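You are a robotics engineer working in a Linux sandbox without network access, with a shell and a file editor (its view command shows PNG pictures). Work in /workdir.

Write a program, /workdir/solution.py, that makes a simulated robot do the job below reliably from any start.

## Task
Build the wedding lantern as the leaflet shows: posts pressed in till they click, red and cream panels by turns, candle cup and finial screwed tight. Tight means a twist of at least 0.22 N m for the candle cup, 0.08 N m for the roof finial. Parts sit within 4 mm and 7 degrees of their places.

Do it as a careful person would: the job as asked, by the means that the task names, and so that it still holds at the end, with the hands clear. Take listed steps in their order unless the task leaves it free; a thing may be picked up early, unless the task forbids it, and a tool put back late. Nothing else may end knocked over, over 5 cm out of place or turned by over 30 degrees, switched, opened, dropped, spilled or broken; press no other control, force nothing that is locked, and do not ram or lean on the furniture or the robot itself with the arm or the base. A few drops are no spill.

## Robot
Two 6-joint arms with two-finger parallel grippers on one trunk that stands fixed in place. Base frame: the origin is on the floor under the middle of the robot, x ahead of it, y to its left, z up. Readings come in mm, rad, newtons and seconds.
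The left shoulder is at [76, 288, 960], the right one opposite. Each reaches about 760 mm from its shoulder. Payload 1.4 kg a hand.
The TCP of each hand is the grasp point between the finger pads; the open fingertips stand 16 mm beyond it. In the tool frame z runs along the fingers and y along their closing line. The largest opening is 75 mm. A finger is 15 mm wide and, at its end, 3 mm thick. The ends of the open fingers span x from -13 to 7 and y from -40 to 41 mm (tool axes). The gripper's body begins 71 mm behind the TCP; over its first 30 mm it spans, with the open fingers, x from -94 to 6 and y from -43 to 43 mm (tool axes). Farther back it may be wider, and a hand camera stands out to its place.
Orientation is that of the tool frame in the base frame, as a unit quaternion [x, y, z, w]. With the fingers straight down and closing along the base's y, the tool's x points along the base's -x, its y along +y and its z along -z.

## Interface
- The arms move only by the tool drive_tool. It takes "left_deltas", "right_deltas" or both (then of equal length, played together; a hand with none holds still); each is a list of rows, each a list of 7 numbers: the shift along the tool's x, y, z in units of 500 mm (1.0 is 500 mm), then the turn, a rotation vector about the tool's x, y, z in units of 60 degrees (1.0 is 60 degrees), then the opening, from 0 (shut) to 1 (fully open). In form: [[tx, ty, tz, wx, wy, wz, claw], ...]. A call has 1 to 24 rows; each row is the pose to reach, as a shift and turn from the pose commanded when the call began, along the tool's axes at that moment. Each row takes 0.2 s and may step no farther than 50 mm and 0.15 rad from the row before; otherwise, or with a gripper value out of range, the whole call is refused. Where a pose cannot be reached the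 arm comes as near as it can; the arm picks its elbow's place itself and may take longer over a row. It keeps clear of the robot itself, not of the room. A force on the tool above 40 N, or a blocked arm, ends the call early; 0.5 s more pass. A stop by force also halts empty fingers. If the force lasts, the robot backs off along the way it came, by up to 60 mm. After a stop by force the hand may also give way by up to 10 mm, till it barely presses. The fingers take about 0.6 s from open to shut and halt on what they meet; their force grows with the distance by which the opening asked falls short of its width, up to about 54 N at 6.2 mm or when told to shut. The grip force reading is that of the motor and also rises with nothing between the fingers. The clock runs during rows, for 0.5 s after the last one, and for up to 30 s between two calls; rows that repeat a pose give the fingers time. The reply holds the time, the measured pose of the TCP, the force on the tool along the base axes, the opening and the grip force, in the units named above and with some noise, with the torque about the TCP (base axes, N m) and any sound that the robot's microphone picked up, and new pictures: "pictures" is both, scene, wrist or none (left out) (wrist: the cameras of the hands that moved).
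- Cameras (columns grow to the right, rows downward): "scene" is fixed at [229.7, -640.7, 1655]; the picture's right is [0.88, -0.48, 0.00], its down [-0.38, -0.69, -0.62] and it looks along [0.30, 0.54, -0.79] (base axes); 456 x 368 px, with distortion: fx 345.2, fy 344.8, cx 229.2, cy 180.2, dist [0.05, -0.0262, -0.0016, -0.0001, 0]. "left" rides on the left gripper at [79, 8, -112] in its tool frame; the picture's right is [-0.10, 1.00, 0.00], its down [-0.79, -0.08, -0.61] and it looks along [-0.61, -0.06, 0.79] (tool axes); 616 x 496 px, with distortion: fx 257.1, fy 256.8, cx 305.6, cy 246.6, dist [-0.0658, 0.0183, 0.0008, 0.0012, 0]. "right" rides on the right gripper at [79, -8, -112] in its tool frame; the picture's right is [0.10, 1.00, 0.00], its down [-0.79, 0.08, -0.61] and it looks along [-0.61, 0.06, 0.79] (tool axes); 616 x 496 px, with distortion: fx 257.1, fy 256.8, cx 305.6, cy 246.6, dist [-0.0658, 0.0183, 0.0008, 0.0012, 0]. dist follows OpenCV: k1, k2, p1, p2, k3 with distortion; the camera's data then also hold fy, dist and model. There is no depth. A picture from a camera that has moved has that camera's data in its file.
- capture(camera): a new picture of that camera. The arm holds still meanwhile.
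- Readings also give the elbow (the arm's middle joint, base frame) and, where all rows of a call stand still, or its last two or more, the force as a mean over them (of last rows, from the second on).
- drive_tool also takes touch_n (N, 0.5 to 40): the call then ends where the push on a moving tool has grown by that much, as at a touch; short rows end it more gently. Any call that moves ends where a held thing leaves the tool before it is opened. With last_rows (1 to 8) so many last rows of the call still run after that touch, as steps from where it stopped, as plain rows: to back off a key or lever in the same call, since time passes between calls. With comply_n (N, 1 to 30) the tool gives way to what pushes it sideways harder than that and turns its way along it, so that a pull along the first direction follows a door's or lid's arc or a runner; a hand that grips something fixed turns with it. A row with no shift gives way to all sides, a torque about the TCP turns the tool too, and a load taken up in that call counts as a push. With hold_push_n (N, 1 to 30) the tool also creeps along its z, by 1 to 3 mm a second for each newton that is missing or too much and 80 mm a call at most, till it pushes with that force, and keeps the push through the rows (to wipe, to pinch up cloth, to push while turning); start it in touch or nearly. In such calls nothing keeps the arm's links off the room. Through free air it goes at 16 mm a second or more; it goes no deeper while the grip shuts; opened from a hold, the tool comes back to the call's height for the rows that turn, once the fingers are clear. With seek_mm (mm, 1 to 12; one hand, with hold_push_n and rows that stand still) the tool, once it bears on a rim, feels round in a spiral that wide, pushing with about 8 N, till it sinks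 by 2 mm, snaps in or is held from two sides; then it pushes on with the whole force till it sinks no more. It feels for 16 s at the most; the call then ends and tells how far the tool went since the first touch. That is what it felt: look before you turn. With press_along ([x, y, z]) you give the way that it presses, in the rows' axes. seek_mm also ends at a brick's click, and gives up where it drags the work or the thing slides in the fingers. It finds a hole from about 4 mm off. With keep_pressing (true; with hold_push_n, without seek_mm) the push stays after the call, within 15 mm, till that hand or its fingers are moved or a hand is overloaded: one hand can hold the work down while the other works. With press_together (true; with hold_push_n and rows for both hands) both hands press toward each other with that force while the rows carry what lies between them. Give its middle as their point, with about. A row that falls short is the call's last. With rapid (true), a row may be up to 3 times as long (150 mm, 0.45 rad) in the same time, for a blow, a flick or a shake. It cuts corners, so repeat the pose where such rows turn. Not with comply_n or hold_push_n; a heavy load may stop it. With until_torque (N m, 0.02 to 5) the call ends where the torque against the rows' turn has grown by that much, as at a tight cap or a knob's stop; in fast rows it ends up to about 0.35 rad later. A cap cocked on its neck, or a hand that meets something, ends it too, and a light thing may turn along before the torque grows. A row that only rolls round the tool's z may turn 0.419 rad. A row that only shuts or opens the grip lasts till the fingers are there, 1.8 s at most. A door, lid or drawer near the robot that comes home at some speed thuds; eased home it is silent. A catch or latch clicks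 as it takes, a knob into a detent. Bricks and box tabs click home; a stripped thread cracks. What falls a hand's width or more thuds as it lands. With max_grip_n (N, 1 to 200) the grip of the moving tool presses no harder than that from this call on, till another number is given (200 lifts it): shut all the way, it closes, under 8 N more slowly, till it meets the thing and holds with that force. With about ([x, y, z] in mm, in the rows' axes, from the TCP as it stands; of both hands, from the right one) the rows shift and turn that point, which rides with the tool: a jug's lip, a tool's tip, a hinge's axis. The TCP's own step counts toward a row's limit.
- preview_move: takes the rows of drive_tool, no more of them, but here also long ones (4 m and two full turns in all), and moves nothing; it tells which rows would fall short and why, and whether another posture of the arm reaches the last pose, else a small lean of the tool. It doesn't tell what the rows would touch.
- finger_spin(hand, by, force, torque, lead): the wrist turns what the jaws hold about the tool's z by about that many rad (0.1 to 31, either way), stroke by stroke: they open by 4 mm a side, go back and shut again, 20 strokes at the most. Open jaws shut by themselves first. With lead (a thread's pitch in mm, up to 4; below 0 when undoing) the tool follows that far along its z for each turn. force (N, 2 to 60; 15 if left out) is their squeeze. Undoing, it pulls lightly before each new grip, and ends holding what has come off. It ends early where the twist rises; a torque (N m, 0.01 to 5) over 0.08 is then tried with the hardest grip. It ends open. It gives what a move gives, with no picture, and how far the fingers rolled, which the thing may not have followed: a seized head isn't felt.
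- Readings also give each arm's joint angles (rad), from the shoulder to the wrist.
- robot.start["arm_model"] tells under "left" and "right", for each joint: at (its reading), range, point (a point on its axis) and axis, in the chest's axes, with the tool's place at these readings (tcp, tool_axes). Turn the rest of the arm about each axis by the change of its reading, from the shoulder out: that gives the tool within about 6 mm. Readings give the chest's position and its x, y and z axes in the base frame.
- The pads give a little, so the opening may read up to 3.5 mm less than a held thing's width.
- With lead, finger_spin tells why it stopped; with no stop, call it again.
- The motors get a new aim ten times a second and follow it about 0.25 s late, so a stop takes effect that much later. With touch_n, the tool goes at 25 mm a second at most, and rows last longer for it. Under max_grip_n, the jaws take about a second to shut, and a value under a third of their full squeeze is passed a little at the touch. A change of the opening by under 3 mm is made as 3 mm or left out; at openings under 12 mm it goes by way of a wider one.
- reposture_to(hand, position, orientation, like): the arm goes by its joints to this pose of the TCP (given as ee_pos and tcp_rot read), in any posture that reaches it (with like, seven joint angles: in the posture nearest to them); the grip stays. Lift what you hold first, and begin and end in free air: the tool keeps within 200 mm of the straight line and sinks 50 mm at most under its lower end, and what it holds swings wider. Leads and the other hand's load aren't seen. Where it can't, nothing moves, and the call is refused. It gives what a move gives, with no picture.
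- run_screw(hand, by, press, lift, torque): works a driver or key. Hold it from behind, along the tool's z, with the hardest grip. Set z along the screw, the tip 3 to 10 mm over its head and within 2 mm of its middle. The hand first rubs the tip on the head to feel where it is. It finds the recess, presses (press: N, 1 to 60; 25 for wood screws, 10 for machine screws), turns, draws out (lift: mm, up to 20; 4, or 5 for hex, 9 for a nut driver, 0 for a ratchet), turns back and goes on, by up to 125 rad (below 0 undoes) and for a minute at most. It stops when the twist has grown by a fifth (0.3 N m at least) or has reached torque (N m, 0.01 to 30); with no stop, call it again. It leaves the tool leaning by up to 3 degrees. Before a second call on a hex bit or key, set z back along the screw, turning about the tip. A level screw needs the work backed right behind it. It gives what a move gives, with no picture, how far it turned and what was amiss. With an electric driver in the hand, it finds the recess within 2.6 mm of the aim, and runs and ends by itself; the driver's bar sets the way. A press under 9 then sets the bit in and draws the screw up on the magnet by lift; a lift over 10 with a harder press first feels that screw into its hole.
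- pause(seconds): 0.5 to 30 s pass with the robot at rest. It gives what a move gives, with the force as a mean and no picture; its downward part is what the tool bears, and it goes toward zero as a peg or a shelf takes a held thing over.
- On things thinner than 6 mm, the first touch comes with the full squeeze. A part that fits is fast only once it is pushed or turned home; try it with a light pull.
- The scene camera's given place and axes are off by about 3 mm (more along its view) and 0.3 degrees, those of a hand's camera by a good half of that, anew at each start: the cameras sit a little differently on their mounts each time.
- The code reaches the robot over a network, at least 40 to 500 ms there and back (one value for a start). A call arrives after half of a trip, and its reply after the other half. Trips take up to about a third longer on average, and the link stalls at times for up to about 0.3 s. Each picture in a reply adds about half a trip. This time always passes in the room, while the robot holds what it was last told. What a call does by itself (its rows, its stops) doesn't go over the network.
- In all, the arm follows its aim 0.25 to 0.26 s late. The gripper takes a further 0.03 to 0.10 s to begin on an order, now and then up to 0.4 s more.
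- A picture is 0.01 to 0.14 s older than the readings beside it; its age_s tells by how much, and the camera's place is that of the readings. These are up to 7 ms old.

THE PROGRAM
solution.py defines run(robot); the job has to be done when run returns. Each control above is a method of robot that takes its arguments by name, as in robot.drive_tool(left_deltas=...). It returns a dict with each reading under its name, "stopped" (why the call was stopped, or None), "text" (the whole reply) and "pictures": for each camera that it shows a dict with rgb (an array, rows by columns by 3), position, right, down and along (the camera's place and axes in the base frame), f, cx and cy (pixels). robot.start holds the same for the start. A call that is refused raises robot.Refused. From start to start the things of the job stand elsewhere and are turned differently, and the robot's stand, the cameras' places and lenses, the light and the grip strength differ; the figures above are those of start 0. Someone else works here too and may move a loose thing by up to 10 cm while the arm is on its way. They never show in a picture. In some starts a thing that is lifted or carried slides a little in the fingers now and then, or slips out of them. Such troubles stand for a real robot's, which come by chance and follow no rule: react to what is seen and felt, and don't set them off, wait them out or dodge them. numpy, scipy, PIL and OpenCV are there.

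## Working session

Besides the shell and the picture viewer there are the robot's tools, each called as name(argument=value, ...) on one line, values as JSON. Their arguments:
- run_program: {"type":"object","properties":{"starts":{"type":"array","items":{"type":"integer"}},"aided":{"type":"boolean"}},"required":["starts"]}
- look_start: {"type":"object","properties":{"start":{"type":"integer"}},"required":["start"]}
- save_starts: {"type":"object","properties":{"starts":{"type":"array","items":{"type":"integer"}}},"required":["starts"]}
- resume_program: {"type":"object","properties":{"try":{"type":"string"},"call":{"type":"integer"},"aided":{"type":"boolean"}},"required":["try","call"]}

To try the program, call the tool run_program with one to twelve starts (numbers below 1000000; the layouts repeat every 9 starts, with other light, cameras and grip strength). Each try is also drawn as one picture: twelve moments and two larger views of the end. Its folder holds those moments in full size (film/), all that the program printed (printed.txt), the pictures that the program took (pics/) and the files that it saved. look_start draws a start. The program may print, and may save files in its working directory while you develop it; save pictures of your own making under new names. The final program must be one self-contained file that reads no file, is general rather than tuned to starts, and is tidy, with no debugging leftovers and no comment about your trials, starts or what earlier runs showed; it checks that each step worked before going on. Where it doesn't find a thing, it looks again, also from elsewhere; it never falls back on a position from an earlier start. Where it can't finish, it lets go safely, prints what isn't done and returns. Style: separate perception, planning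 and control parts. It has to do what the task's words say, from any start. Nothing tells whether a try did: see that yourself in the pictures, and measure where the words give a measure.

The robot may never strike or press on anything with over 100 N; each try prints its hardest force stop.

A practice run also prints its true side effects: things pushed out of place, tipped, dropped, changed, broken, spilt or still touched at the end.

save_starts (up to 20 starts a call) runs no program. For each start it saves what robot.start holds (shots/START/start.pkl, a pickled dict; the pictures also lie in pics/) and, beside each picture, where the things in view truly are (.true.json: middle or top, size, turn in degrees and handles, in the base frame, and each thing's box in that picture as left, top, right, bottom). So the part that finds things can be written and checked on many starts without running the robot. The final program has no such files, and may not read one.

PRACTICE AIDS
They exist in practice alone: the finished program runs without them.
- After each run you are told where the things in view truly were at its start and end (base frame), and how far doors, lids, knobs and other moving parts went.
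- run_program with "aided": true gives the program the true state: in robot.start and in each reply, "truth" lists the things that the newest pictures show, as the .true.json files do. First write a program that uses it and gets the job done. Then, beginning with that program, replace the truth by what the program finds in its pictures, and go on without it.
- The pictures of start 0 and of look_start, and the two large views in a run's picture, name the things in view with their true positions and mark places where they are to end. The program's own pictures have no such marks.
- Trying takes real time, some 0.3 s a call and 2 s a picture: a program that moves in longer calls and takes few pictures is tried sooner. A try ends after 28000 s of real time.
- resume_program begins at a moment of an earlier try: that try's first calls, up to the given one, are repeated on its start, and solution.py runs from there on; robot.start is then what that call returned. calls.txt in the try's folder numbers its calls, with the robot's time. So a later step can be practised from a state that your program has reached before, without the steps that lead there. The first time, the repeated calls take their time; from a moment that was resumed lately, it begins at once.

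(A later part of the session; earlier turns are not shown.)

```bash
cd /workdir; ls; ls src dev runs; wc -l src/*; cat src/a_geometry.py src/b_shapes.py
```

```text
dev
pics
runs
shots
solution.py
src
src_bak1
start0
view
dev:
ba.pkl
ba.py
base.py
boxfit.py
build.py
cams3.pkl
dv.py
e1.py
e2.py
e3.py
ed.py
edge.py
geo.py
harness.py
ik.py
kin.py
masks.pkl
sheet.py
show.py
sol.py
t.py
t2.py
t3.py
t3b.py
t4.py
t5.py
t6.py
t7.py
t8.py
util.py
x.py

runs:
002_start0
003_start0
004_start0
005_start0
006_start0
007_start0
008_start0
009_start0
010_start0
011_start0
012_start0
013_start0
014_start0
015_start0
016_start0
017_start0

src:
a_geometry.py
b_shapes.py
c_belief.py
d_vision.py
e_planning.py
f_control.py
g_job.py
  184 src/a_geometry.py
  236 src/b_shapes.py
  289 src/c_belief.py
  342 src/d_vision.py
  244 src/e_planning.py
  136 src/f_control.py
  207 src/g_job.py
 1638 total
"""Builds the wedding lantern: deck, candle cup, candle, posts, panels, crown, roof and finial.

The readings of the arms are off by degrees, so one Kalman filter holds the errors of the
arms and cameras together with the poses of all parts, and every picture refines it by fitting
the parts' edges. Units are mm, rad and N. Poses are 4 x 4 matrices; twists are (turn, shift).
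"""
import contextlib
import dataclasses
import functools
import itertools
import math

import cv2
import numpy as np
from scipy.linalg import block_diag
from scipy.sparse.csgraph import dijkstra
from scipy.spatial import ConvexHull
from scipy.spatial.transform import Rotation

# ======================================================================================
# Geometry
# ======================================================================================

DEG = np.pi / 180
X, Y, Z = np.eye(3)


def turn(vector):
    """The rotation matrix of a rotation vector."""
    return cv2.Rodrigues(np.asarray(vector, float))[0]


def turn_vector(matrix):
    return Rotation.from_matrix(matrix[:3, :3]).as_rotvec()


def pose(rotation=np.eye(3), place=(0, 0, 0)):
    result = np.eye(4)
    result[:3, :3], result[:3, 3] = rotation, place
    return result


def level(x=0.0, y=0.0, z=0.0, yaw=0.0):
    """An upright pose."""
    return pose(turn(Z * yaw), (x, y, z))


def shifted(start, shift):
    return pose(start[:3, :3], start[:3, 3] + shift)


def inverse(transform):
    back = transform[:3, :3].T
    return pose(back, -back @ transform[:3, 3])


def apply(transform, points):
    return np.asarray(points, float) @ transform[:3, :3].T + transform[:3, 3]


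def adjoint(transform):
    """Carries a twist from the axes of a pose to those of its parent."""
    rotation = transform[:3, :3]
    result = np.zeros((6, 6))
    result[:3, :3] = result[3:, 3:] = rotation
    result[3:, :3] = np.cross(transform[:3, 3], rotation.T).T
    return result


def between(first, second, share):
    """The pose at a share of the straight way from one pose to another."""
    rotation = turn(turn_vector(first)) @ turn(turn_vector(inverse(first) @ second) * share)
    return pose(rotation, first[:3, 3] + (second - first)[:3, 3] * share)


def unit(vectors):
    return vectors / np.maximum(np.linalg.norm(vectors, axis=-1, keepdims=True), 1e-12)


def wrap(angle, period=2 * np.pi):
    return (angle + period / 2) % period - period / 2


def yaw_of(transform):
    return np.arctan2(transform[1, 0], transform[0, 0])


def tilt_of(transform):
    return np.arccos(np.clip(transform[2, 2], -1, 1))


def ring(radius, z, count=20):
    angles = np.arange(count) * 2 * np.pi / count
    return np.c_[radius * np.cos(angles), radius * np.sin(angles), np.full(count, float(z))]


def box(xs, ys, zs):
    return np.array(list(itertools.product(xs, ys, zs)), float)


# ======================================================================================
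# Arm kinematics
# ======================================================================================

SIDES = ("left", "right")
SHOULDER = {"left": np.array([60.0, 300, 960]), "right": np.array([60.0, -300, 960])}
MIRROR = {"left": -1, "right": 1}
JOINT_LOW = np.array([-2.583, -1.536, 0.45, -1.536, 0.035, -2.059])
JOINT_HIGH = np.array([3.019, 2.059, 3.054, 1.536, 3.107, 2.059])
SHOULDER_STEP, UPPER_ARM, FOREARM, WRIST_STEP = 20.0, 264.0, (245.0, 60.0), 74.0
TCP_FROM_WRIST = np.array([44.0, 0, 166.3])
TOOL_IN_FLANGE = turn(Y * np.pi / 2)
FULL_OPENING = 75.0
STIFFNESS = np.array([250, 250, 250, 10, 10, 10.0])     # of the joints, N m per rad


def joint_frames(side, angles):
    """The frames of the six joints and of the tool, and the joints' axes."""
    mirror = MIRROR[side]
    chain = ((SHOULDER[side], Z * mirror, 0), (X * SHOULDER_STEP, Y, 0),
             (Z * UPPER_ARM, Y, np.pi / 2), ((FOREARM[0], 0, FOREARM[1]), Y, 0),
             (X * WRIST_STEP, -Z * mirror, np.pi / 2), ((0, 0, 0), X * mirror, 0))
    frame, frames, axes = np.eye(4), [], []
    for (step, axis, zero), angle in zip(chain, angles):
        frame = frame @ pose(turn(axis * (angle - zero)), step)
        frames.append(frame)
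        axes.append(frame[:3, :3] @ axis)
    frames.append(frame @ pose(TOOL_IN_FLANGE, TOOL_IN_FLANGE @ TCP_FROM_WRIST))
    return np.array(frames), np.array(axes)


def tool_pose(side, angles):
    return joint_frames(side, angles)[0][-1]


def joint_angles(side, tool):
    """The elbow-up joint angles for a tool pose, or None where it is too far away."""
    mirror = MIRROR[side]
    wrist = apply(tool, -TCP_FROM_WRIST) - SHOULDER[side]
    azimuth = np.arctan2(wrist[1], wrist[0])
    flange = turn(-Z * azimuth) @ tool[:3, :3] @ TOOL_IN_FLANGE.T
    dip = np.arctan2(-flange[2, 0], flange[0, 0])
    swing = np.arcsin(np.clip(flange[1, 0], -1, 1))
    rest = (turn(Y * dip) @ turn(Z * swing)).T @ flange
    out = np.hypot(wrist[0], wrist[1]) - SHOULDER_STEP - WRIST_STEP * np.cos(dip)
    up = wrist[2] + WRIST_STEP * np.sin(dip)
    forearm = np.hypot(*FOREARM)
    cosine = (out ** 2 + up ** 2 - UPPER_ARM ** 2 - forearm ** 2) / (2 * UPPER_ARM * forearm)
    if abs(cosine) > 1:
        return None
    bend = np.arccos(cosine)
    lean = np.arctan2(out, up) - np.arctan2(forearm * np.sin(bend), UPPER_ARM + forearm * cosine)
    elbow = bend + np.arctan2(FOREARM[1], FOREARM[0])
    return np.array([mirror * azimuth, lean, elbow, dip - lean - elbow + np.pi / 2,
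                     np.pi / 2 - mirror * swing, mirror * np.arctan2(rest[2, 1], rest[1, 1])])


def joint_margin(angles):
    """How far the nearest joint is from its limit."""
    if angles is None:
        return -1.0
    return min((angles - JOINT_LOW).min(), (JOINT_HIGH - angles).min())


def pushing(side, tool, force, point):
    """The command that makes the soft joints push with a force at a point while the tool stays put."""
    angles = joint_angles(side, tool)
    if angles is None:
        return tool
    frames, axes = joint_frames(side, angles)
    torques = (np.cross(point - frames[:6, :3, 3], force) * axes).sum(1) / 1000
    return tool_pose(side, np.clip(angles + torques / STIFFNESS, JOINT_LOW, JOINT_HIGH))


def hand_pose(place, heading, pitch):
    """A tool pose with a level closing line and the fingers pitched from down toward a heading."""
    return pose(turn(Z * heading) @ turn(Y * (np.pi - pitch)), place)


def bearing(side, place):
    """The direction from a shoulder to a place."""
    return np.arctan2(place[1] - SHOULDER[side][1], place[0] - SHOULDER[side][0])


# ======================================================================================
# Shapes of the parts and of the robot
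# ======================================================================================

TABLE_Z = 740.0
FOOT_TOP, STUD_TOP = 30.0, 71.0
DECK_TOP, HUB_TOP, HOLE_RING, SLOT_RING = 18.0, 33.0, 58.0, 50.23
CUP_TOP, CUP_FLOOR = 29.0, 15.0
POST_FOOT, POST_SHOULDER, POST_TOP = 12.0, 117.0, 128.0
PANEL_TOP, SLOT_DEPTH = 116.0, 12.0
CROWN_TOP = 16.0
ROOF_HUB_TOP, ROOF_STUD_TOP = 55.5, 64.0
RACK_TOP = 26.0


class Shape:
    """What a thing looks like (edges, outlines of cones, coloured spots) and the room it takes."""

    def __init__(self, period=0.0):
        self.period = period            # the turn after which it looks the same; 0 if round
        self.edges, self.cones, self.spots, self.solids = [], [], [], []
        self.cloud, self.middle, self.radius = np.zeros((0, 3)), np.zeros(3), 0.0

    def line(self, start, end, count, dark=False, faint=False):
        """A straight edge. Dark: its left side, seen from above, is the darker. Faint: it may not show."""
        start, end = np.array(start, float), np.array(end, float)
        for share in np.arange(1, count + 1) / (count + 1):
            self.edges.append(np.r_[start + share * (end - start), unit(end - start), dark, faint])
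        return self

    def loop(self, corners, count, **kind):
        for start, end in zip(corners, np.roll(corners, -1, 0)):
            self.line(start, end, count, **kind)
        return self

    def circle(self, radius, z, count, middle=(0, 0), dark=False, faint=False):
        for x, y, _ in ring(1, 0, count):
            self.edges.append([middle[0] + radius * x, middle[1] + radius * y, z, -y, x, 0, dark, faint])
        return self

    def cone(self, low_radius, low, high_radius, high, count):
        self.cones.append((low_radius, low, high_radius, high, count))
        sides = 12 if max(low_radius, high_radius) < 8 else 24
        return self.solid(np.r_[ring(low_radius, low, sides), ring(high_radius, high, sides)])

    def solid(self, corners):
        """A convex body, kept as its planes and as points along its ridges."""
        corners = np.array(corners, float)
        hull = ConvexHull(corners)
        self.solids.append(np.unique(np.round(hull.equations, 5), axis=0))
        points = [corners]
        for face, (triangle, others) in enumerate(zip(hull.simplices, hull.neighbors)):
            for corner, other in enumerate(others):
                if other > face and hull.equations[face, :3] @ hull.equations[other, :3] < 0.999:
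                    start, end = corners[np.delete(triangle, corner)]
                    points.append(np.linspace(start, end, int(np.linalg.norm(end - start) / 8) + 2))
        cloud = np.vstack([self.cloud] + points)
        self.cloud = cloud[np.unique(np.round(cloud / 3), axis=0, return_index=True)[1]]
        self.middle = (cloud.min(0) + cloud.max(0)) / 2
        self.radius = np.linalg.norm(cloud - self.middle, axis=1).max()
        return self

    def paint(self, colour, points):
        """Spots that show a colour from wherever the thing is seen."""
        self.spots.append((colour, np.array(points, float).reshape(-1, 3)))
        return self

    def outline(self, eye):
        """Rows of point, direction, dark and faint for the edges as seen from a place."""
        rows = list(self.edges)
        for low_radius, low, high_radius, high, count in self.cones:
            slope = (high_radius - low_radius) / (high - low)
            cosine = (low_radius + slope * (eye[2] - low)) / max(np.hypot(eye[0], eye[1]), 1e-6)
            for sign in (-1, 1) if abs(cosine) < 1 else ():
                angle = np.arctan2(eye[1], eye[0]) + sign * np.arccos(cosine)
                outward = np.array([np.cos(angle), np.sin(angle), 0])
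                start, end = outward * low_radius + Z * low, outward * high_radius + Z * high
                rows += Shape().line(start, end, count).edges
        return np.array(rows)

    def hides(self, eye, points, grown, spare):
        """Which points lie behind this shape, grown a little, by more than a spare distance."""
        lengths = np.linalg.norm(points - eye, axis=1)
        rays = (points - eye) / lengths[:, None]
        hidden = np.zeros(len(points), bool)
        near = np.linalg.norm(np.cross(rays, self.middle - eye), axis=1) < self.radius + grown
        for planes in self.solids if near.any() else ():
            slopes = rays[near] @ planes[:, :3].T
            cuts = (grown - planes[:, :3] @ eye - planes[:, 3]) / np.where(slopes, slopes, 1e-9)
            enters = np.where(slopes < 0, cuts, 0).max(1)
            leaves = np.where(slopes >= 0, cuts, np.inf).min(1)
            hidden[near] |= (enters < leaves) & (enters < lengths[near] - spare)
        return hidden

    def distance(self, points, limit):
        """The least distance of the points from this shape, up to a limit; below 0 inside it."""
        points = points[np.linalg.norm(points - self.middle, axis=1) < self.radius + limit]
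        if not len(points):
            return limit
        return min([limit] + [(points @ planes[:, :3].T + planes[:, 3]).max(1).min()
                              for planes in self.solids])


def foot_shape():
    shape = Shape().circle(68, 4, 48).circle(68, 0, 48)
    shape.solid(np.r_[ring(67.8, 0, 48), ring(67.8, 4, 48), ring(28, 12, 48)])
    shape.circle(34, FOOT_TOP, 32, faint=True).cone(23, 21, 34, FOOT_TOP, 0).cone(28, 12, 23, 21, 0)
    shape.cone(3.9, FOOT_TOP, 3.9, STUD_TOP, 8).circle(3.9, STUD_TOP, 8).circle(3.9, FOOT_TOP, 8)
    shape.paint("grey", ring(60, 5, 12)).paint("grey", ring(22, FOOT_TOP, 6))
    return shape.paint("brass", [Z * 45, Z * 60]).paint("table", ring(84, 0, 12))


def deck_shape():
    shape = Shape(np.pi / 3).loop(ring(74, DECK_TOP, 6), 10).loop(ring(74, 0, 6), 8)
    shape.solid(np.r_[ring(74, 0, 6), ring(74, DECK_TOP, 6)])
    for index, hole in enumerate(ring(HOLE_RING, 0, 6)):
        shape.circle(4.4, DECK_TOP, 8, hole, dark=True)
        slot = apply(slot_pose(index), box((-2.8, 2.8), (-20.5, 20.5), [SLOT_DEPTH]))
        shape.line(slot[2], slot[3], 6, dark=True).line(slot[1], slot[0], 6, dark=True)
    shape.circle(16.2, HUB_TOP, 24).circle(16.2, DECK_TOP, 24).circle(4.4, HUB_TOP, 8, dark=True)
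    shape.cone(16.2, DECK_TOP, 16.2, HUB_TOP, 3)
    shape.paint("dark wood", ring(58, DECK_TOP, 12)).paint("dark wood", ring(38, DECK_TOP, 6))
    return shape.paint("brass", ring(10, HUB_TOP, 6)).paint("table", ring(92, 0, 12))


def hole_pose(index):
    """Where a post sits in the deck."""
    return level(yaw=index * np.pi / 3) @ level(HOLE_RING, 0, DECK_TOP - POST_FOOT)


def slot_pose(index):
    """Where a panel sits in the deck; its x points outward."""
    return level(yaw=(index + 0.5) * np.pi / 3) @ level(SLOT_RING, 0, DECK_TOP - SLOT_DEPTH)


def cup_shape():
    shape = Shape().circle(20, CUP_TOP, 32).circle(16.2, CUP_TOP, 32, faint=True).circle(18.7, 12, 32, faint=True)
    shape.cone(19.8, 17, 20, CUP_TOP, 4).cone(18.7, 12, 19.8, 17, 1).circle(11.7, 0, 20).cone(11.7, 0, 11.7, 12, 2)
    shape.paint("brass", ring(15, 26, 8)).paint("brass", Z * 18)
    return shape.paint("table", ring(36, 14, 8))


def candle_shape():
    shape = Shape().circle(15.5, 0, 24).circle(15.4, 38, 24).cone(15.5, 0, 15.4, 38, 6)
    shape.cone(1.8, 38, 3.8, 45, 1).cone(3.8, 45, 0.5, 56, 3)
    shape.paint("white", np.r_[ring(9, 10, 4), ring(9, 24, 4)])
    return shape.paint("table", ring(40, 15, 8))


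def finial_shape():
    shape = Shape().circle(12, 0, 24).circle(12, 15, 24, faint=True).cone(12, 0, 12, 15, 5)
    shape.cone(12, 15, 4, 20, 0).cone(4, 20, 7, 26, 0).cone(7, 26, 5.6, 30, 1).cone(5.6, 30, 0.5, 35.5, 2)
    shape.paint("brass", ring(7, 9, 6)).paint("brass", Z * 22)
    return shape.paint("table", ring(24, 6, 8))


def post_shape():
    shape = Shape().cone(6.1, POST_FOOT, 6.1, POST_SHOULDER, 16)
    shape.circle(6.1, POST_FOOT, 12).circle(6.1, POST_SHOULDER, 12)
    shape.cone(3.3, POST_SHOULDER, 2.9, 123, 1).cone(2.9, 123, 0.9, POST_TOP, 1).circle(0.8, POST_TOP, 6)
    shape.cone(1.3, 0, 3.6, POST_FOOT, 2)
    return shape.paint("dark wood", np.outer(np.linspace(25, 105, 6), Z))


def panel_shape(colour):
    corners = box((-2.5, 2.5), (-20, 20), (0, PANEL_TOP))
    shape = Shape(np.pi).solid(corners).loop(corners[[1, 5, 7, 3]], 3).loop(corners[[0, 4, 6, 2]], 3)
    for low in (0, 2, 4, 6):
        shape.line(corners[low], corners[low + 1], 12)
    return shape.paint(colour, box([0], (-10, 10), (35, 55, 80, 100)))


def crown_shape():
    outer, inner = ring(74, 0, 6), ring(46, 0, 6)
    shape = Shape(np.pi / 3).loop(outer, 8).loop(outer + Z * CROWN_TOP, 10)
    shape.loop(inner, 5).loop(inner + Z * CROWN_TOP, 8)
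    for index, hole in enumerate(ring(HOLE_RING, 0, 6)):
        shape.circle(4.3, CROWN_TOP, 8, hole, dark=True)
        wall = np.r_[outer[[index - 1, index]], inner[[index - 1, index]]]
        shape.solid(np.r_[wall, wall + Z * CROWN_TOP])
    shape.paint("dark wood", ring(56, 12, 12)).paint("table", ring(14, 8, 5))
    return shape.paint("table", ring(92, 0, 12))


def roof_shape():
    rim, eaves, waist, neck = ring(84, 9, 6), ring(84, 12.5, 6), ring(46, 22, 6), ring(15, 40, 6)
    shape = Shape(np.pi / 3).loop(eaves, 10).solid(np.r_[rim, eaves, waist]).solid(np.r_[waist, neck])
    shape.circle(13, ROOF_HUB_TOP, 20).circle(13, 40, 20).cone(13, 40, 13, ROOF_HUB_TOP, 4)
    shape.cone(3.3, ROOF_HUB_TOP, 3.3, ROOF_STUD_TOP, 2).circle(3.3, ROOF_STUD_TOP, 8)
    shape.solid(np.r_[ring(44, 0, 6), ring(44, 9, 6)])
    shape.paint("red", ring(62, 17, 13)).paint("red", ring(38, 26, 7))
    return shape.paint("brass", ring(5, 50, 3)).paint("table", ring(98, 4, 12))


def rack_shape():
    corners = box((-155, 155), (-60, 60), (0, RACK_TOP))
    shape = Shape(2 * np.pi).solid(corners).loop(corners[[1, 5, 7, 3]], 14).loop(corners[[0, 4, 6, 2]], 10)
    for low in (0, 2, 4, 6):
        shape.line(corners[low], corners[low + 1], 2)
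    shape.paint("light wood", box(np.linspace(-148, 148, 9), (-53, 10, 54), [RACK_TOP]))
    shape.paint("table", box(np.linspace(-140, 140, 5), (-85, 85), [10]))
    shape.paint("table", box((-180, 180), (-40, 0, 40), [10]))
    for index in range(6):
        shape.paint("dark wood", apply(post_in_rack(index), [Z * 90]))
        shape.paint("red" if index < 3 else "white", apply(panel_in_rack(index), [Z * 95]))
    return shape


def post_in_rack(index):
    return level(54 * index - 135, 44, RACK_TOP - POST_FOOT)


def panel_in_rack(index):
    return level(54 * index - 135, -27, 5)


@functools.cache
def gripper_shape(width):
    """The fingers at an opening, the gripper's body and its camera, in the tool frame."""
    shape = Shape()
    finger = np.array([[5, 0, 16], [-5, 0, 16], [5, 3, 16], [-5, 3, 16], [-20, 0, 0], [8, 8, -5],
                       [7, 0, -66], [7, 23, -60], [-42, 0, -42], [-42, 12, -42]], float)
    root = box((-44, 7), (0, 22), (-78, -60))
    for sign in (-1, 1):
        for part in (finger, root):
            shape.solid((part + Y * width / 2) * [1, sign, 1])
    shape.solid(box((-94, 6), (-44, 44), (-101, -71)))
    return shape.solid(np.r_[ring(34, -101, 12), ring(34, -190, 12)] - X * TCP_FROM_WRIST[0])


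CAMERA_SHAPE = Shape().solid(box((68, 108), (-28, 28), (-142, -106))).solid(box((-10, 80), (-14, 14), (-160, -130)))
LINK_SHAPES = {1: Shape().solid(box((-42, 42), (-42, 42), (-40, UPPER_ARM + 40))),
               2: Shape().solid(box((-40, FOREARM[0] + 35), (-40, 40), (-10, FOREARM[1] + 40))),
               3: Shape().solid(box((-35, WRIST_STEP + 38), (-45, 45), (-45, 75)))}
```

```bash
cd /workdir; cat src/c_belief.py src/d_vision.py
```

```text
# ======================================================================================
# Perception: what is believed about the robot and the parts
# ======================================================================================

def spread(tilt, yaw, across, up):
    """Standard deviations of a twist; the angles are given in degrees."""
    return np.array([tilt * DEG, tilt * DEG, yaw * DEG, across, across, up])


class Belief:
    """The joint covariance of all frames."""

    def __init__(self):
        self.frames, self.covariance = [], np.zeros((0, 0))

    def add(self, frame, deviations):
        self.frames.append(frame)
        start = len(self.covariance)
        self.covariance = block_diag(self.covariance, np.diag(np.square(deviations)))
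        return np.arange(start, len(self.covariance))

    def shift(self, step):
        for frame in self.frames:
            frame.shift(step[frame.slots])

    def means(self):
        return [frame.mean.copy() for frame in self.frames]

    def restore(self, means):
        for frame, mean in zip(self.frames, means):
            frame.mean = mean.copy()

    @contextlib.contextmanager
    def on_trial(self):
        """Whatever is learnt inside this block is forgotten after it."""
        means, covariance = self.means(), self.covariance.copy()
        yield
        self.restore(means)
        self.covariance = covariance

    def gain(self, jacobian, information, noise):
        """The Kalman gain for a measurement given by its information, blurred by a noise."""
        cross = self.covariance @ jacobian.T
        return cross @ np.linalg.inv(np.eye(len(noise)) + information @ (jacobian @ cross + noise))

    def sharpen(self, jacobian, information, noise):
        change = self.gain(jacobian, information, noise) @ information @ jacobian @ self.covariance
        self.covariance -= (change + change.T) / 2

    def measure(self, jacobian, residual, deviations):
        """Takes in a direct measurement."""
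        information, noise = np.diag(1 / np.square(deviations)), np.zeros((len(residual),) * 2)
        self.shift(self.gain(jacobian, information, noise) @ information @ residual)
        self.sharpen(jacobian, information, noise)


class Frame:
    """A frame with an uncertain pose in its parent, or in the room where it has none."""

    def __init__(self, belief, parent, mean, deviations):
        self.belief, self.parent, self.mean = belief, parent, mean
        self.slots = belief.add(self, deviations)

    @property
    def pose(self):
        return self.parent.pose @ self.mean if self.parent else self.mean

    @property
    def place(self):
        return self.pose[:3, 3]

    def parent_twist(self):
        return self.parent.twist() if self.parent else np.zeros((6, len(self.belief.covariance)))

    def twist(self):
        """How this frame moves in the room with each of the belief's unknowns."""
        result = self.parent_twist()
        result[:, self.slots] += adjoint(self.pose)
        return result

    def twist_against(self, other):
        """How this frame moves against another one, in its own axes."""
        return adjoint(inverse(self.pose)) @ (self.twist() - other.twist())

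    def shift(self, step):
        self.mean = self.mean @ pose(turn(step[:3]), step[3:])

    def rides_on(self, other):
        return self is other or (self.parent is not None and self.parent.rides_on(other))

    def loosen(self, deviations, about=np.eye(4)):
        """Allows for an unseen small motion, given in the axes of a pose in this frame."""
        root = adjoint(about) * deviations
        self.belief.covariance[np.ix_(self.slots, self.slots)] += root @ root.T

    def put(self, parent, mean, deviations):
        """Forgets the old pose."""
        self.parent, self.mean = parent, mean
        self.belief.covariance[self.slots] = self.belief.covariance[:, self.slots] = 0
        self.loosen(deviations)

    def attach(self, parent):
        """Lets the frame ride on another parent from now on, without moving it."""
        where, before = self.pose, self.twist()
        self.parent, self.mean = parent, inverse(parent.pose) @ where if parent else where
        change = np.eye(len(self.belief.covariance))
        change[self.slots] = adjoint(inverse(where)) @ (before - self.parent_twist())
        self.belief.covariance = change @ self.belief.covariance @ change.T


class Arm(Frame):
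    """The true tool frame of an arm.

    Its unknowns are the joints' offsets, their sag under gravity, a part of the joints' error
    that changes as they move, shifts at the shoulder and at the tool, and the play of the first
    joint: half its width, and where in it the arm now lies.
    """

    OFFSET, SAG, DRIFT, BASE, TIP = slice(0, 6), slice(6, 12), slice(12, 18), slice(18, 21), slice(21, 24)
    PLAY, SLACK = 24, 25
    DRIFT_SIZE = np.array([0.08, 0.15, 0.2, 0.3, 0.25, 0.25]) * DEG

    def __init__(self, belief, trunk, side):
        deviations = np.r_[np.array([1, 2, 2, 3, 2, 2]) * DEG, np.array([0, 1, 1, 1, 0.5, 0.5]) * DEG,
                           self.DRIFT_SIZE, [2.0] * 3, [1.0] * 3, 0.04 * DEG, 0.15 * DEG]
        super().__init__(belief, trunk, np.r_[np.zeros(24), 0.19 * DEG, 0], deviations)
        self.side, self.reading, self.angles, self.width = side, None, None, FULL_OPENING
        self.motor = None                   # the last angle of the first joint's motor
        self.cached = None, None

    def read(self, reply):
        side = self.side
        self.reading = pose(Rotation.from_quat(reply[f"{side}_tcp_rot"]).as_matrix(), reply[f"{side}_ee_pos"])
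        angles = joint_angles(side, self.reading)
        rough = np.delete(reply[f"{side}_joint angles"], 2)
        if angles is None or np.abs(angles - rough).max() > 0.02:
            angles = rough
        if self.angles is not None:
            travel = np.abs(angles - self.angles)
            self.drift(np.exp(-travel / 0.6 - travel.max() / 3), min(travel.max() * 10, 0.08))
            self.take_up_play(angles[0])
        self.angles, self.motor, self.width = angles, angles[0], reply[f"{side}_width"]
        self.cached = None, None

    def take_up_play(self, motor):
        """Follows the first joint's motor, which drags the arm along only at the ends of the play.

        After a long step the arm coasts on, to anywhere in the play.
        """
        step, self.motor = motor - self.motor, motor
        play, slack, covariance = self.slots[self.PLAY], self.slots[self.SLACK], self.belief.covariance
        self.mean[self.SLACK] -= step
        if abs(step) > DEG:
            self.mean[self.SLACK] = covariance[slack] = covariance[:, slack] = 0
            covariance[slack, slack] = self.mean[self.PLAY] ** 2
        elif abs(self.mean[self.SLACK]) > abs(self.mean[self.PLAY]) + 0.05 * DEG:
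            sign = np.sign(self.mean[self.SLACK])
            self.mean[self.SLACK] = sign * self.mean[self.PLAY]
            covariance[slack] = sign * covariance[play]
            covariance[:, slack] = sign * covariance[:, play]
        covariance[slack, slack] += min(abs(step), 0.05 * DEG) ** 2

    def drift(self, kept, jitter):
        slots, covariance = self.slots[self.DRIFT], self.belief.covariance
        self.mean[self.DRIFT] *= kept
        covariance[slots] *= kept[:, None]
        covariance[:, slots] *= kept
        covariance[slots, slots] += (1 - kept ** 2 + jitter) * self.DRIFT_SIZE ** 2

    def allow_for_contact(self):
        """An arm that bears on something bends more than its motors tell."""
        slots = self.slots[self.DRIFT]
        self.belief.covariance[slots, slots] += (3 * self.DRIFT_SIZE) ** 2

    def shift(self, step):
        self.mean = self.mean + step

    def gravity(self, angles):
        """The hand's weight as a torque on each joint, in units of a 300 mm lever."""
        frames, axes = joint_frames(self.side, angles)
        levers = apply(frames[-1], (-44, 0, -110)) - frames[:6, :3, 3]
        return (np.cross(levers, -Z) * axes).sum(1) / 300

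    def joint_error(self, angles):
        error = self.mean[self.OFFSET] + self.mean[self.SAG] * self.gravity(angles) + self.mean[self.DRIFT]
        error[0] += self.mean[self.SLACK]
        return error

    def chain(self, angles):
        """The true frames and axes of the joints, on the trunk, at these readings."""
        frames, axes = joint_frames(self.side, angles + self.joint_error(angles))
        frames[:, :3, 3] += self.mean[self.BASE]
        frames[-1] = frames[-1] @ level(*self.mean[self.TIP])
        return frames, axes

    def present_chain(self):
        if self.cached[0] != self.mean.tobytes():
            frames, axes = self.chain(self.angles)
            frames[-1] = frames[-1] @ inverse(tool_pose(self.side, self.angles)) @ self.reading
            self.cached = self.mean.tobytes(), (frames, axes, self.gravity(self.angles))
        return self.cached[1]

    @property
    def pose(self):
        return self.parent.pose @ self.present_chain()[0][-1]

    def twist(self):
        frames, axes, gravity = self.present_chain()
        joints = np.c_[axes, np.cross(frames[:6, :3, 3], axes)].T
        own = np.c_[joints, joints * gravity, joints, np.eye(6)[:, 3:], adjoint(frames[-1])[:, 3:],
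                    np.zeros(6), joints[:, 0]]
        result = self.parent.twist()
        result[:, self.slots] += adjoint(self.parent.pose) @ own
        return result

    def angles_for(self, target):
        """The joint readings at which the tool truly has this pose, or None."""
        local = shifted(inverse(self.parent.pose) @ target @ level(*-self.mean[self.TIP]), -self.mean[self.BASE])
        true = joint_angles(self.side, local)
        if true is None:
            return None
        angles = true - self.joint_error(true - self.mean[self.OFFSET])
        step = angles[0] - self.angles[0]
        if abs(step) > 0.03 * DEG:
            angles[0] += self.mean[self.SLACK] + np.sign(step) * abs(self.mean[self.PLAY]) * (abs(step) < DEG)
        return angles

    def bodies(self, angles=None, width=None):
        """The gripper, its camera and the links as pairs of shape and pose."""
        frames = self.parent.pose @ (self.present_chain() if angles is None else self.chain(angles))[0]
        gripper = gripper_shape(round(self.width if width is None else width))
        links = [(shape, frames[joint]) for joint, shape in LINK_SHAPES.items()]
        return [(gripper, frames[-1]), (CAMERA_SHAPE, frames[-1])] + links


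class Thing(Frame):
    """A part of the lantern, or the rack. It counts only once it has been found."""

    def __init__(self, belief, name, shape):
        super().__init__(belief, None, np.eye(4), np.zeros(6))
        self.name, self.shape, self.found = name, shape, False


def camera_pose(picture):
    axes = np.array([picture["right"], picture["down"], picture["along"]], float).T
    return pose(Rotation.from_matrix(axes).as_matrix(), picture["position"])


class World:
    """The arms, the cameras and the parts."""

    def __init__(self, start):
        belief = self.belief = Belief()
        trunk = Frame(belief, None, np.eye(4), spread(0.5, 0.3, 5, 3))
        self.arms = {side: Arm(belief, trunk, side) for side in SIDES}
        self.read(start)
        self.cameras = {"scene": Frame(belief, None, camera_pose(start["pictures"]["scene"]), spread(0.3, 0.3, 3, 5))}
        for side, arm in self.arms.items():
            mount = inverse(arm.reading) @ camera_pose(start["pictures"][side])
            self.cameras[side] = Frame(belief, arm, mount, spread(0.25, 0.25, 1.3, 1.8))
        self.things = []
        self.rack, self.foot = self.add("rack", rack_shape()), self.add("foot", foot_shape())
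        self.deck, self.roof = self.add("deck", deck_shape()), self.add("roof", roof_shape())
        self.crown, self.cup = self.add("crown", crown_shape()), self.add("candle cup", cup_shape())
        self.candle, self.finial = self.add("candle", candle_shape()), self.add("finial", finial_shape())
        self.loose = list(self.things)
        self.posts = [self.add(f"post {index + 1}", post_shape()) for index in range(6)]
        self.panels = [self.add(f"{name} panel {index + 1}", panel_shape(colour))
                       for name, colour in (("red", "red"), ("cream", "white")) for index in range(3)]
        for index, (post, panel) in enumerate(zip(self.posts, self.panels)):
            post.put(self.rack, post_in_rack(index), spread(0.4, 0, 0.4, 0.2))
            panel.put(self.rack, panel_in_rack(index), spread(0.4, 0.4, 0.4, 0.2))

    def add(self, name, shape):
        self.things.append(Thing(self.belief, name, shape))
        return self.things[-1]

    def read(self, reply):
        for arm in self.arms.values():
            arm.read(reply)

    def known(self):
        return [thing for thing in self.things if thing.found]

    def load_of(self, carrier):
        """The carrier, if it is a part, and all that rides on it."""
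        return [thing for thing in self.things if thing.rides_on(carrier)]


# ======================================================================================
# Perception: pictures
# ======================================================================================

# Brightness, red over green and green over blue, as logarithms against the table's colour:
# their means, then their spreads.
COLOURS = {
    "table": ((-0.08, 0.0, 0.0), (0.22, 0.04, 0.04)),
    "grey": ((-0.85, 0.17, 0.14), (0.25, 0.045, 0.045)),
    "dark wood": ((-0.90, 0.44, 0.18), (0.32, 0.085, 0.06)),
    "light wood": ((-0.25, 0.36, 0.45), (0.30, 0.06, 0.08)),
    "brass": ((-0.45, 0.42, 1.05), (0.40, 0.11, 0.25)),
    "red": ((-0.70, 1.00, 0.24), (0.35, 0.20, 0.14)),
    "white": ((-0.10, 0.23, 0.27), (0.25, 0.05, 0.05)),
}


class View:
    """A picture with the belief about the camera that took it."""

    def __init__(self, world, name, picture):
        self.world, self.name, self.camera = world, name, world.cameras[name]
        self.rgb = np.asarray(picture["rgb"], np.float32)
        self.focal = np.array([picture["f"], picture.get("fy", picture["f"])])
        self.centre = np.array([picture["cx"], picture["cy"]])
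        self.distortion = np.array(picture.get("dist", np.zeros(5)), float)
        self.smooth = cv2.GaussianBlur(self.rgb, (0, 0), 0.7)
        self.linear = cv2.GaussianBlur((self.rgb / 255) ** 2.2, (0, 0), 0.7)

    def pixels(self, points):
        """Where points of the room fall in the picture; far outside it if behind the camera."""
        local = apply(inverse(self.camera.pose), points)
        depth = np.maximum(local[..., 2], 1e-3)
        x, y = np.clip(local[..., 0] / depth, -3, 3), np.clip(local[..., 1] / depth, -3, 3)
        k1, k2, p1, p2, _ = self.distortion
        square = np.minimum(x * x + y * y, 3)
        gain = 1 + k1 * square + k2 * square ** 2
        bent = np.stack([x * gain + 2 * p1 * x * y + p2 * (square + 2 * x * x),
< truncated lines 328-343 >
...     for side, arm in self.world.arms.items():
            own = side == self.name
            screens += [(shape, where, (1.0 if own else 4.0, 2.5)) for shape, where in arm.bodies()[:1 if own else None]]
        for shape, where, slack in screens:
            if seen.any():
                back = inverse(where)
                seen[seen] = ~shape.hides(apply(back, eye), apply(back, points[seen]), *slack)
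        return seen

    def edge_maps(self):
        """For twelve directions, how clear an edge with that normal each pixel shows."""
        blurred = cv2.GaussianBlur(self.smooth, (0, 0), 0.8)
        gx, gy = cv2.Sobel(blurred, -1, 1, 0, scale=1 / 8), cv2.Sobel(blurred, -1, 0, 1, scale=1 / 8)
        xx, xy, yy = (gx * gx).sum(2), (gx * gy).sum(2), (gy * gy).sum(2)
        maps = []
        for angle in np.arange(12) * np.pi / 12:
            cos, sin = np.float32(np.cos(angle)), np.float32(np.sin(angle))
            along = np.maximum(xx * cos * cos + 2 * xy * cos * sin + yy * sin * sin, 0)
            clear = np.maximum(np.sqrt(along) - 1.5 * np.sqrt(np.maximum(xx + yy - along, 0)), 0)
            maps.append(cv2.GaussianBlur(clear / (clear + 4), (0, 0), 1.0))
        return np.array(maps)

    def tones(self):
        """Each pixel's colour against that of the table, which is the commonest blue in view."""
        red, green, blue = np.moveaxis(np.log(self.smooth + 6), 2, 0)
        tones = np.stack([(red + green + blue) / 3, red - green, green - blue], -1)
        bluish = tones[(tones[..., 1] < -0.1) & (tones[..., 2] < -0.1) & (tones[..., 0] > 3.8)]
        return tones - (np.median(bluish, axis=0) if len(bluish) > 500 else np.array([4.95, -0.24, -0.22]))

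    def colour_maps(self):
        """For each colour, how well each pixel shows it, from 0 to 1."""
        return {name: 1 / (1 + ((((self.tones - mean) / size) ** 2).sum(-1) / 8) ** 2)
                for name, (mean, size) in COLOURS.items()}

    def colour_at(self, colour, points):
        pixels = self.pixels(points)
        inside = self.inside(pixels, 0)
        column, row = np.moveaxis(np.where(inside[..., None], np.round(pixels), 0).astype(int), -1, 0)
        return np.where(inside, self.colour_maps[colour][row, column], 0.3)

    def edges_near(self, pixels, normals, dark, reach):
        """The offsets and strengths of the three clearest edges across each of these pixels."""
        steps = np.arange(-reach - 1, reach + 1.01, 0.5)
        tangents = np.c_[-normals[:, 1], normals[:, 0]]
        grid = ((pixels + np.multiply.outer([-1, 0, 1], tangents))[:, :, None]
                + steps[:, None] * normals[:, None]).astype(np.float32).reshape(-1, len(steps), 2)

        def slopes(image):
            profile = cv2.remap(image, grid, None, cv2.INTER_CUBIC, borderMode=cv2.BORDER_REPLICATE)
            profile = profile.reshape(3, len(pixels), len(steps), 3).mean(0)
            return profile[:, 2:] - profile[:, :-2]

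        slope = slopes(self.smooth)
        contrast, light = np.linalg.norm(slope, axis=2), np.linalg.norm(slopes(self.linear), axis=2)
        before, at, after = light[:, :-2], light[:, 1:-1], light[:, 2:]
        peaks = (at >= after) & (at > before) & (dark[:, None] * slope.sum(2)[:, 1:-1] <= 0)
        strengths = peaks * contrast[:, 1:-1]
        offsets = steps[2:-2] + 0.25 * (before - after) / np.minimum(before - 2 * at + after, -1e-9)
        best = np.argsort(-strengths, axis=1)[:, :3]
        return np.take_along_axis(offsets * peaks, best, 1), np.take_along_axis(strengths, best, 1)


class Outline:
    """The visible edge points of a thing in a view, and the picture's edges near them."""

    def __init__(self, view, thing):
        self.view, self.thing = view, thing
        rows = thing.shape.outline(apply(inverse(thing.pose), view.camera.place))
        rows = rows[view.unhidden(apply(thing.pose, rows[:, :3]), thing)]
        self.points, self.ways, self.dark, self.faint = rows[:, :3], rows[:, 3:6], rows[:, 6], rows[:, 7] > 0
        self.aim()

    def __len__(self):
        return len(self.points)

    def project(self, change=np.eye(4)):
        return self.view.pixels(apply(self.thing.pose @ change, self.points))

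    def aim(self):
        """Takes the pixels, normals and pixel motions per twist at the believed pose."""
        self.pixels = self.project()
        tangents = unit(self.view.pixels(apply(self.thing.pose, self.points + 0.3 * self.ways)) - self.pixels)
        self.normals = np.c_[tangents[:, 1], -tangents[:, 0]]
        changes = [pose(turn(axis * 1e-3)) for axis in np.eye(3)] + [level(*axis * 1e-3) for axis in np.eye(3)]
        self.motion = np.stack([(self.project(change) - self.pixels) * 1e3 for change in changes], -1)
        self.jacobian = np.einsum("ki,kij->kj", self.normals, self.motion)

    def doubt(self):
        """The expected error of the believed outline in pixels."""
        link = self.thing.twist_against(self.view.camera)
        covariance = link @ self.thing.belief.covariance @ link.T
        return np.sqrt(np.einsum("kij,jl,kil->k", self.motion, covariance, self.motion).mean())

    def slide(self, reach):
        """Takes as edges the outline's best match when shifted, turned and scaled as a whole."""
        maps = np.pad(self.view.edge_maps, ((0, 0), (reach, reach), (reach, reach)))
        size, middle = 2 * reach + 1, self.pixels.mean(0)
        far = np.square(np.arange(-reach, reach + 1) / reach)
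        prior = 1 - 0.12 * (far[:, None] + far)
        bins = np.round(np.arctan2(self.normals[:, 1], self.normals[:, 0]) * 12 / np.pi).astype(int) % 12
        best, wide = -1, min(1.0, reach / 25)
        for roll, scale in itertools.product(np.linspace(-4, 4, 5) * DEG * wide, 1 + np.linspace(-0.08, 0.08, 5) * wide):
            moved = (self.pixels - middle) @ turn(Z * roll)[:2, :2] * scale + middle
            inside, votes = self.view.inside(moved, 0), np.zeros((size, size), np.float32)
            for (column, row), direction in zip(np.round(moved[inside]).astype(int), bins[inside]):
                votes += maps[direction, row:row + size, column:column + size]
            votes *= prior
            if votes.max() > best:
                row, column = np.unravel_index(votes.argmax(), votes.shape)
                best, match = votes.max(), moved + [column - reach, row - reach]
        self.offsets = ((match - self.pixels) * self.normals).sum(1)[:, None]
        self.strengths = np.full_like(self.offsets, 3.0)

    def search(self, reach):
        self.aim()
        self.offsets, self.strengths = self.view.edges_near(self.pixels, self.normals, self.dark, reach)

    def misses(self):
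        return self.offsets - ((self.project() - self.pixels) * self.normals).sum(1)[:, None]

    def equations(self, tolerance):
        """The normal equations for the thing's twist; edges beyond the tolerance hardly count."""
        misses = self.misses()
        weights = (np.minimum(self.strengths / 12, 1) ** 2) / (1 + (misses / tolerance) ** 2) ** 2
        best = weights.argmax(1)[:, None]
        miss, weight = np.take_along_axis(misses, best, 1)[:, 0], np.take_along_axis(weights, best, 1)[:, 0]
        weighted = self.jacobian.T * weight / 0.45 ** 2
        return weighted @ self.jacobian, weighted @ miss

    def agreement(self):
        """The share of the edge points that the picture bears out."""
        met = ((np.abs(self.misses()) < 0.9) & (self.strengths > 3.5)).any(1)
        return met.sum() / max((met | ~self.faint).sum(), 1)


class EdgeFit:
    """An iterated Kalman update from outlines, which can be kept or undone."""

    MODEL_NOISE = np.square(spread(0.12, 0.12, 0.12, 0.15))

    def __init__(self, belief):
        self.belief, self.prior, self.step, self.last = belief, belief.means(), np.zeros(len(belief.covariance)), None

    def improve(self, outlines, tolerances):
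        link = np.vstack([outline.thing.twist_against(outline.view.camera) for outline in outlines])
        noise = np.diag(np.tile(self.MODEL_NOISE, len(outlines)))
        for tolerance in tolerances:
            matrices, vectors = zip(*(outline.equations(tolerance) for outline in outlines))
            self.last = link, block_diag(*matrices), noise
            self.step = self.belief.gain(*self.last) @ (np.concatenate(vectors) + self.last[1] @ link @ self.step)
            self.belief.restore(self.prior)
            self.belief.shift(self.step)

    def keep(self):
        self.belief.sharpen(*self.last)

    def undo(self):
        self.belief.restore(self.prior)


def colour_share(view, thing, instead=None):
    """How well the picture shows a thing's own colours, or another one instead, where it is believed."""
    shares = []
    for colour, points in thing.shape.spots:
        if colour != "table":
            points = apply(thing.pose, points)
            shares += list(view.colour_at(instead or colour, points[view.unhidden(points, ignored=[thing])]))
    return np.mean(shares) if shares else 0.0


def track(view, thing):
    """Fits a thing's edges near its believed pose: True if seen, False if missed, None if hidden."""
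    outline = Outline(view, thing)
    if len(outline) < 14:
        return None
    fit, doubt = EdgeFit(thing.belief), outline.doubt()
    if doubt > 1.5:
        outline.slide(int(np.clip(3 * doubt, 7, 50)))
        fit.improve([outline], (1e3, 1e3))
        outline = Outline(view, thing)
    for reach, tolerances in ((5, (4, 2.5, 1.5)), (3, (1.5, 1, 0.8)), (2, (0.8, 0.7))):
        if len(outline) >= 14:
            outline.search(reach)
            fit.improve([outline], tolerances)
    if len(outline) < 14 or outline.agreement() < 0.5 or colour_share(view, thing, "table") > 0.4:
        fit.undo()
        return False
    fit.keep()
    return True


def observe(view, first=()):
    """Updates the belief from all that a view shows, and tells for each thing whether it was seen."""
    things = [thing for thing in view.world.known() if view.name == "scene" or view.scale(thing.place) > 0.55]
    if view.world.deck.parent is view.world.foot:
        things = [thing for thing in things if thing is not view.world.foot]
    things.sort(key=lambda thing: (thing not in first, -thing.shape.radius * view.scale(thing.place)
                                   * (1 if thing in view.world.loose else 0.2)))
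    return {thing: track(view, thing) for thing in things}


def candidates(view, thing, around, reach):
    """The upright poses on the table at which a view best shows a thing's colours and edges."""
    shape = thing.shape
    step = np.clip(shape.radius / 10, 3, 9)
    xs, ys = (np.arange(around[axis] - reach[axis], around[axis] + reach[axis], step) for axis in (0, 1))
    places = np.stack(np.meshgrid(xs, ys, [TABLE_Z], indexing="ij"), -1).reshape(-1, 3)
    free = view.inside(view.pixels(places + shape.middle), 0)
    for other in view.world.known():
        if not other.rides_on(thing) and other.parent is None:
            local = apply(inverse(other.pose), places + Z * 3)
            for planes in other.shape.solids:
                free &= (local @ planes[:, :3].T + planes[:, 3]).max(1) > 6
    scores, yaws = np.zeros(len(places)), np.zeros(len(places))
    for yaw in np.arange(0, shape.period, 5 * DEG) if shape.period > np.pi else [0.0]:
        own, table = [], []
        for colour, points in shape.spots:
            shares = view.colour_at(colour, places[free, None] + apply(level(yaw=yaw), points))
            (table if colour == "table" else own).append(shares)
        score = np.zeros(len(places))
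        score[free] = np.hstack(own).mean(1) * (0.4 + 0.6 * np.hstack(table).mean(1))
        yaws, scores = np.where(score > scores, yaw, yaws), np.maximum(score, scores)
    results = []
    while len(results) < 3 and scores.max() > 0.25:
        best = scores.argmax()
        results.append((scores[best], level(*places[best], yaws[best])))
        scores[np.linalg.norm(places - places[best], axis=1) < shape.radius] = 0
    return results


def detect(view, thing, around=(620, 0), reach=(300, 620)):
    """Looks for a thing that stands somewhere on the table, and takes it into the belief."""
    before = thing.belief.means(), thing.belief.covariance.copy(), thing.parent
    for _, guess in candidates(view, thing, around, reach):
        thing.put(None, guess, spread(0.1, 3 if thing.shape.period else 0, 8, 0.2))
        if 0 < thing.shape.period < np.pi:
            thing.mean = max((guess @ level(yaw=yaw) for yaw in np.arange(0, thing.shape.period, 4 * DEG)),
                             key=lambda turned: edge_support(view, thing, turned))
        camera = adjoint(inverse(guess)) @ view.camera.twist()
        thing.belief.covariance = carry_along(thing, camera, view.camera.place)
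        if track(view, thing) and colour_share(view, thing) > 0.65:
            for rider in view.world.load_of(thing):
                rider.found = True
            return True
        thing.belief.restore(before[0])
        thing.belief.covariance, thing.parent = before[1].copy(), before[2]
    return False


def carry_along(thing, camera_twist, eye):
    """The covariance in which a thing placed by one view slides on the table as that view errs."""
    ray = apply(inverse(thing.pose), eye)
    change = np.eye(len(thing.belief.covariance))
    change[thing.slots[3:5]] += camera_twist[3:5] - np.outer(ray[:2] / ray[2], camera_twist[5])
    return change @ thing.belief.covariance @ change.T


def edge_support(view, thing, where):
    """How well the picture's edges match the thing near a pose, allowing for a small shift."""
    thing.mean = where
    outline = Outline(view, thing)
    if not len(outline):
        return 0.0
    bins = np.round(np.arctan2(outline.normals[:, 1], outline.normals[:, 0]) * 12 / np.pi).astype(int) % 12
    shifts = box(range(-4, 5), range(-4, 5), [0])[:, None, :2] * max(1.0, 2 * view.scale(thing.place))
    limit = np.array(view.rgb.shape[1::-1]) - 1
    column, row = np.moveaxis(np.clip(np.round(outline.pixels + shifts), 0, limit).astype(int), -1, 0)
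    return view.edge_maps[bins, row, column].mean(1).max()


class Table:
    """The table top as the scene camera shows it."""

    def __init__(self, view):
        xs, ys = np.arange(250, 1000, 5), np.arange(-700, 700, 5)
        places = box(xs, ys, [TABLE_Z])
        bare = (view.colour_at("table", places) > 0.5).reshape(len(xs), len(ys)).astype(np.uint8)
        _, labels, stats, _ = cv2.connectedComponentsWithStats(cv2.morphologyEx(bare, cv2.MORPH_OPEN, np.ones((3, 3))))
        self.edges = ConvexHull(places[(labels == 1 + stats[1:, cv2.CC_STAT_AREA].argmax()).ravel(), :2]).equations
        self.places = places[self.margin(places) > 20]

    def margin(self, places):
        """How far places lie inside the table's edge."""
        return -(places[..., :2] @ self.edges[:, :2].T + self.edges[:, 2]).max(-1)
```

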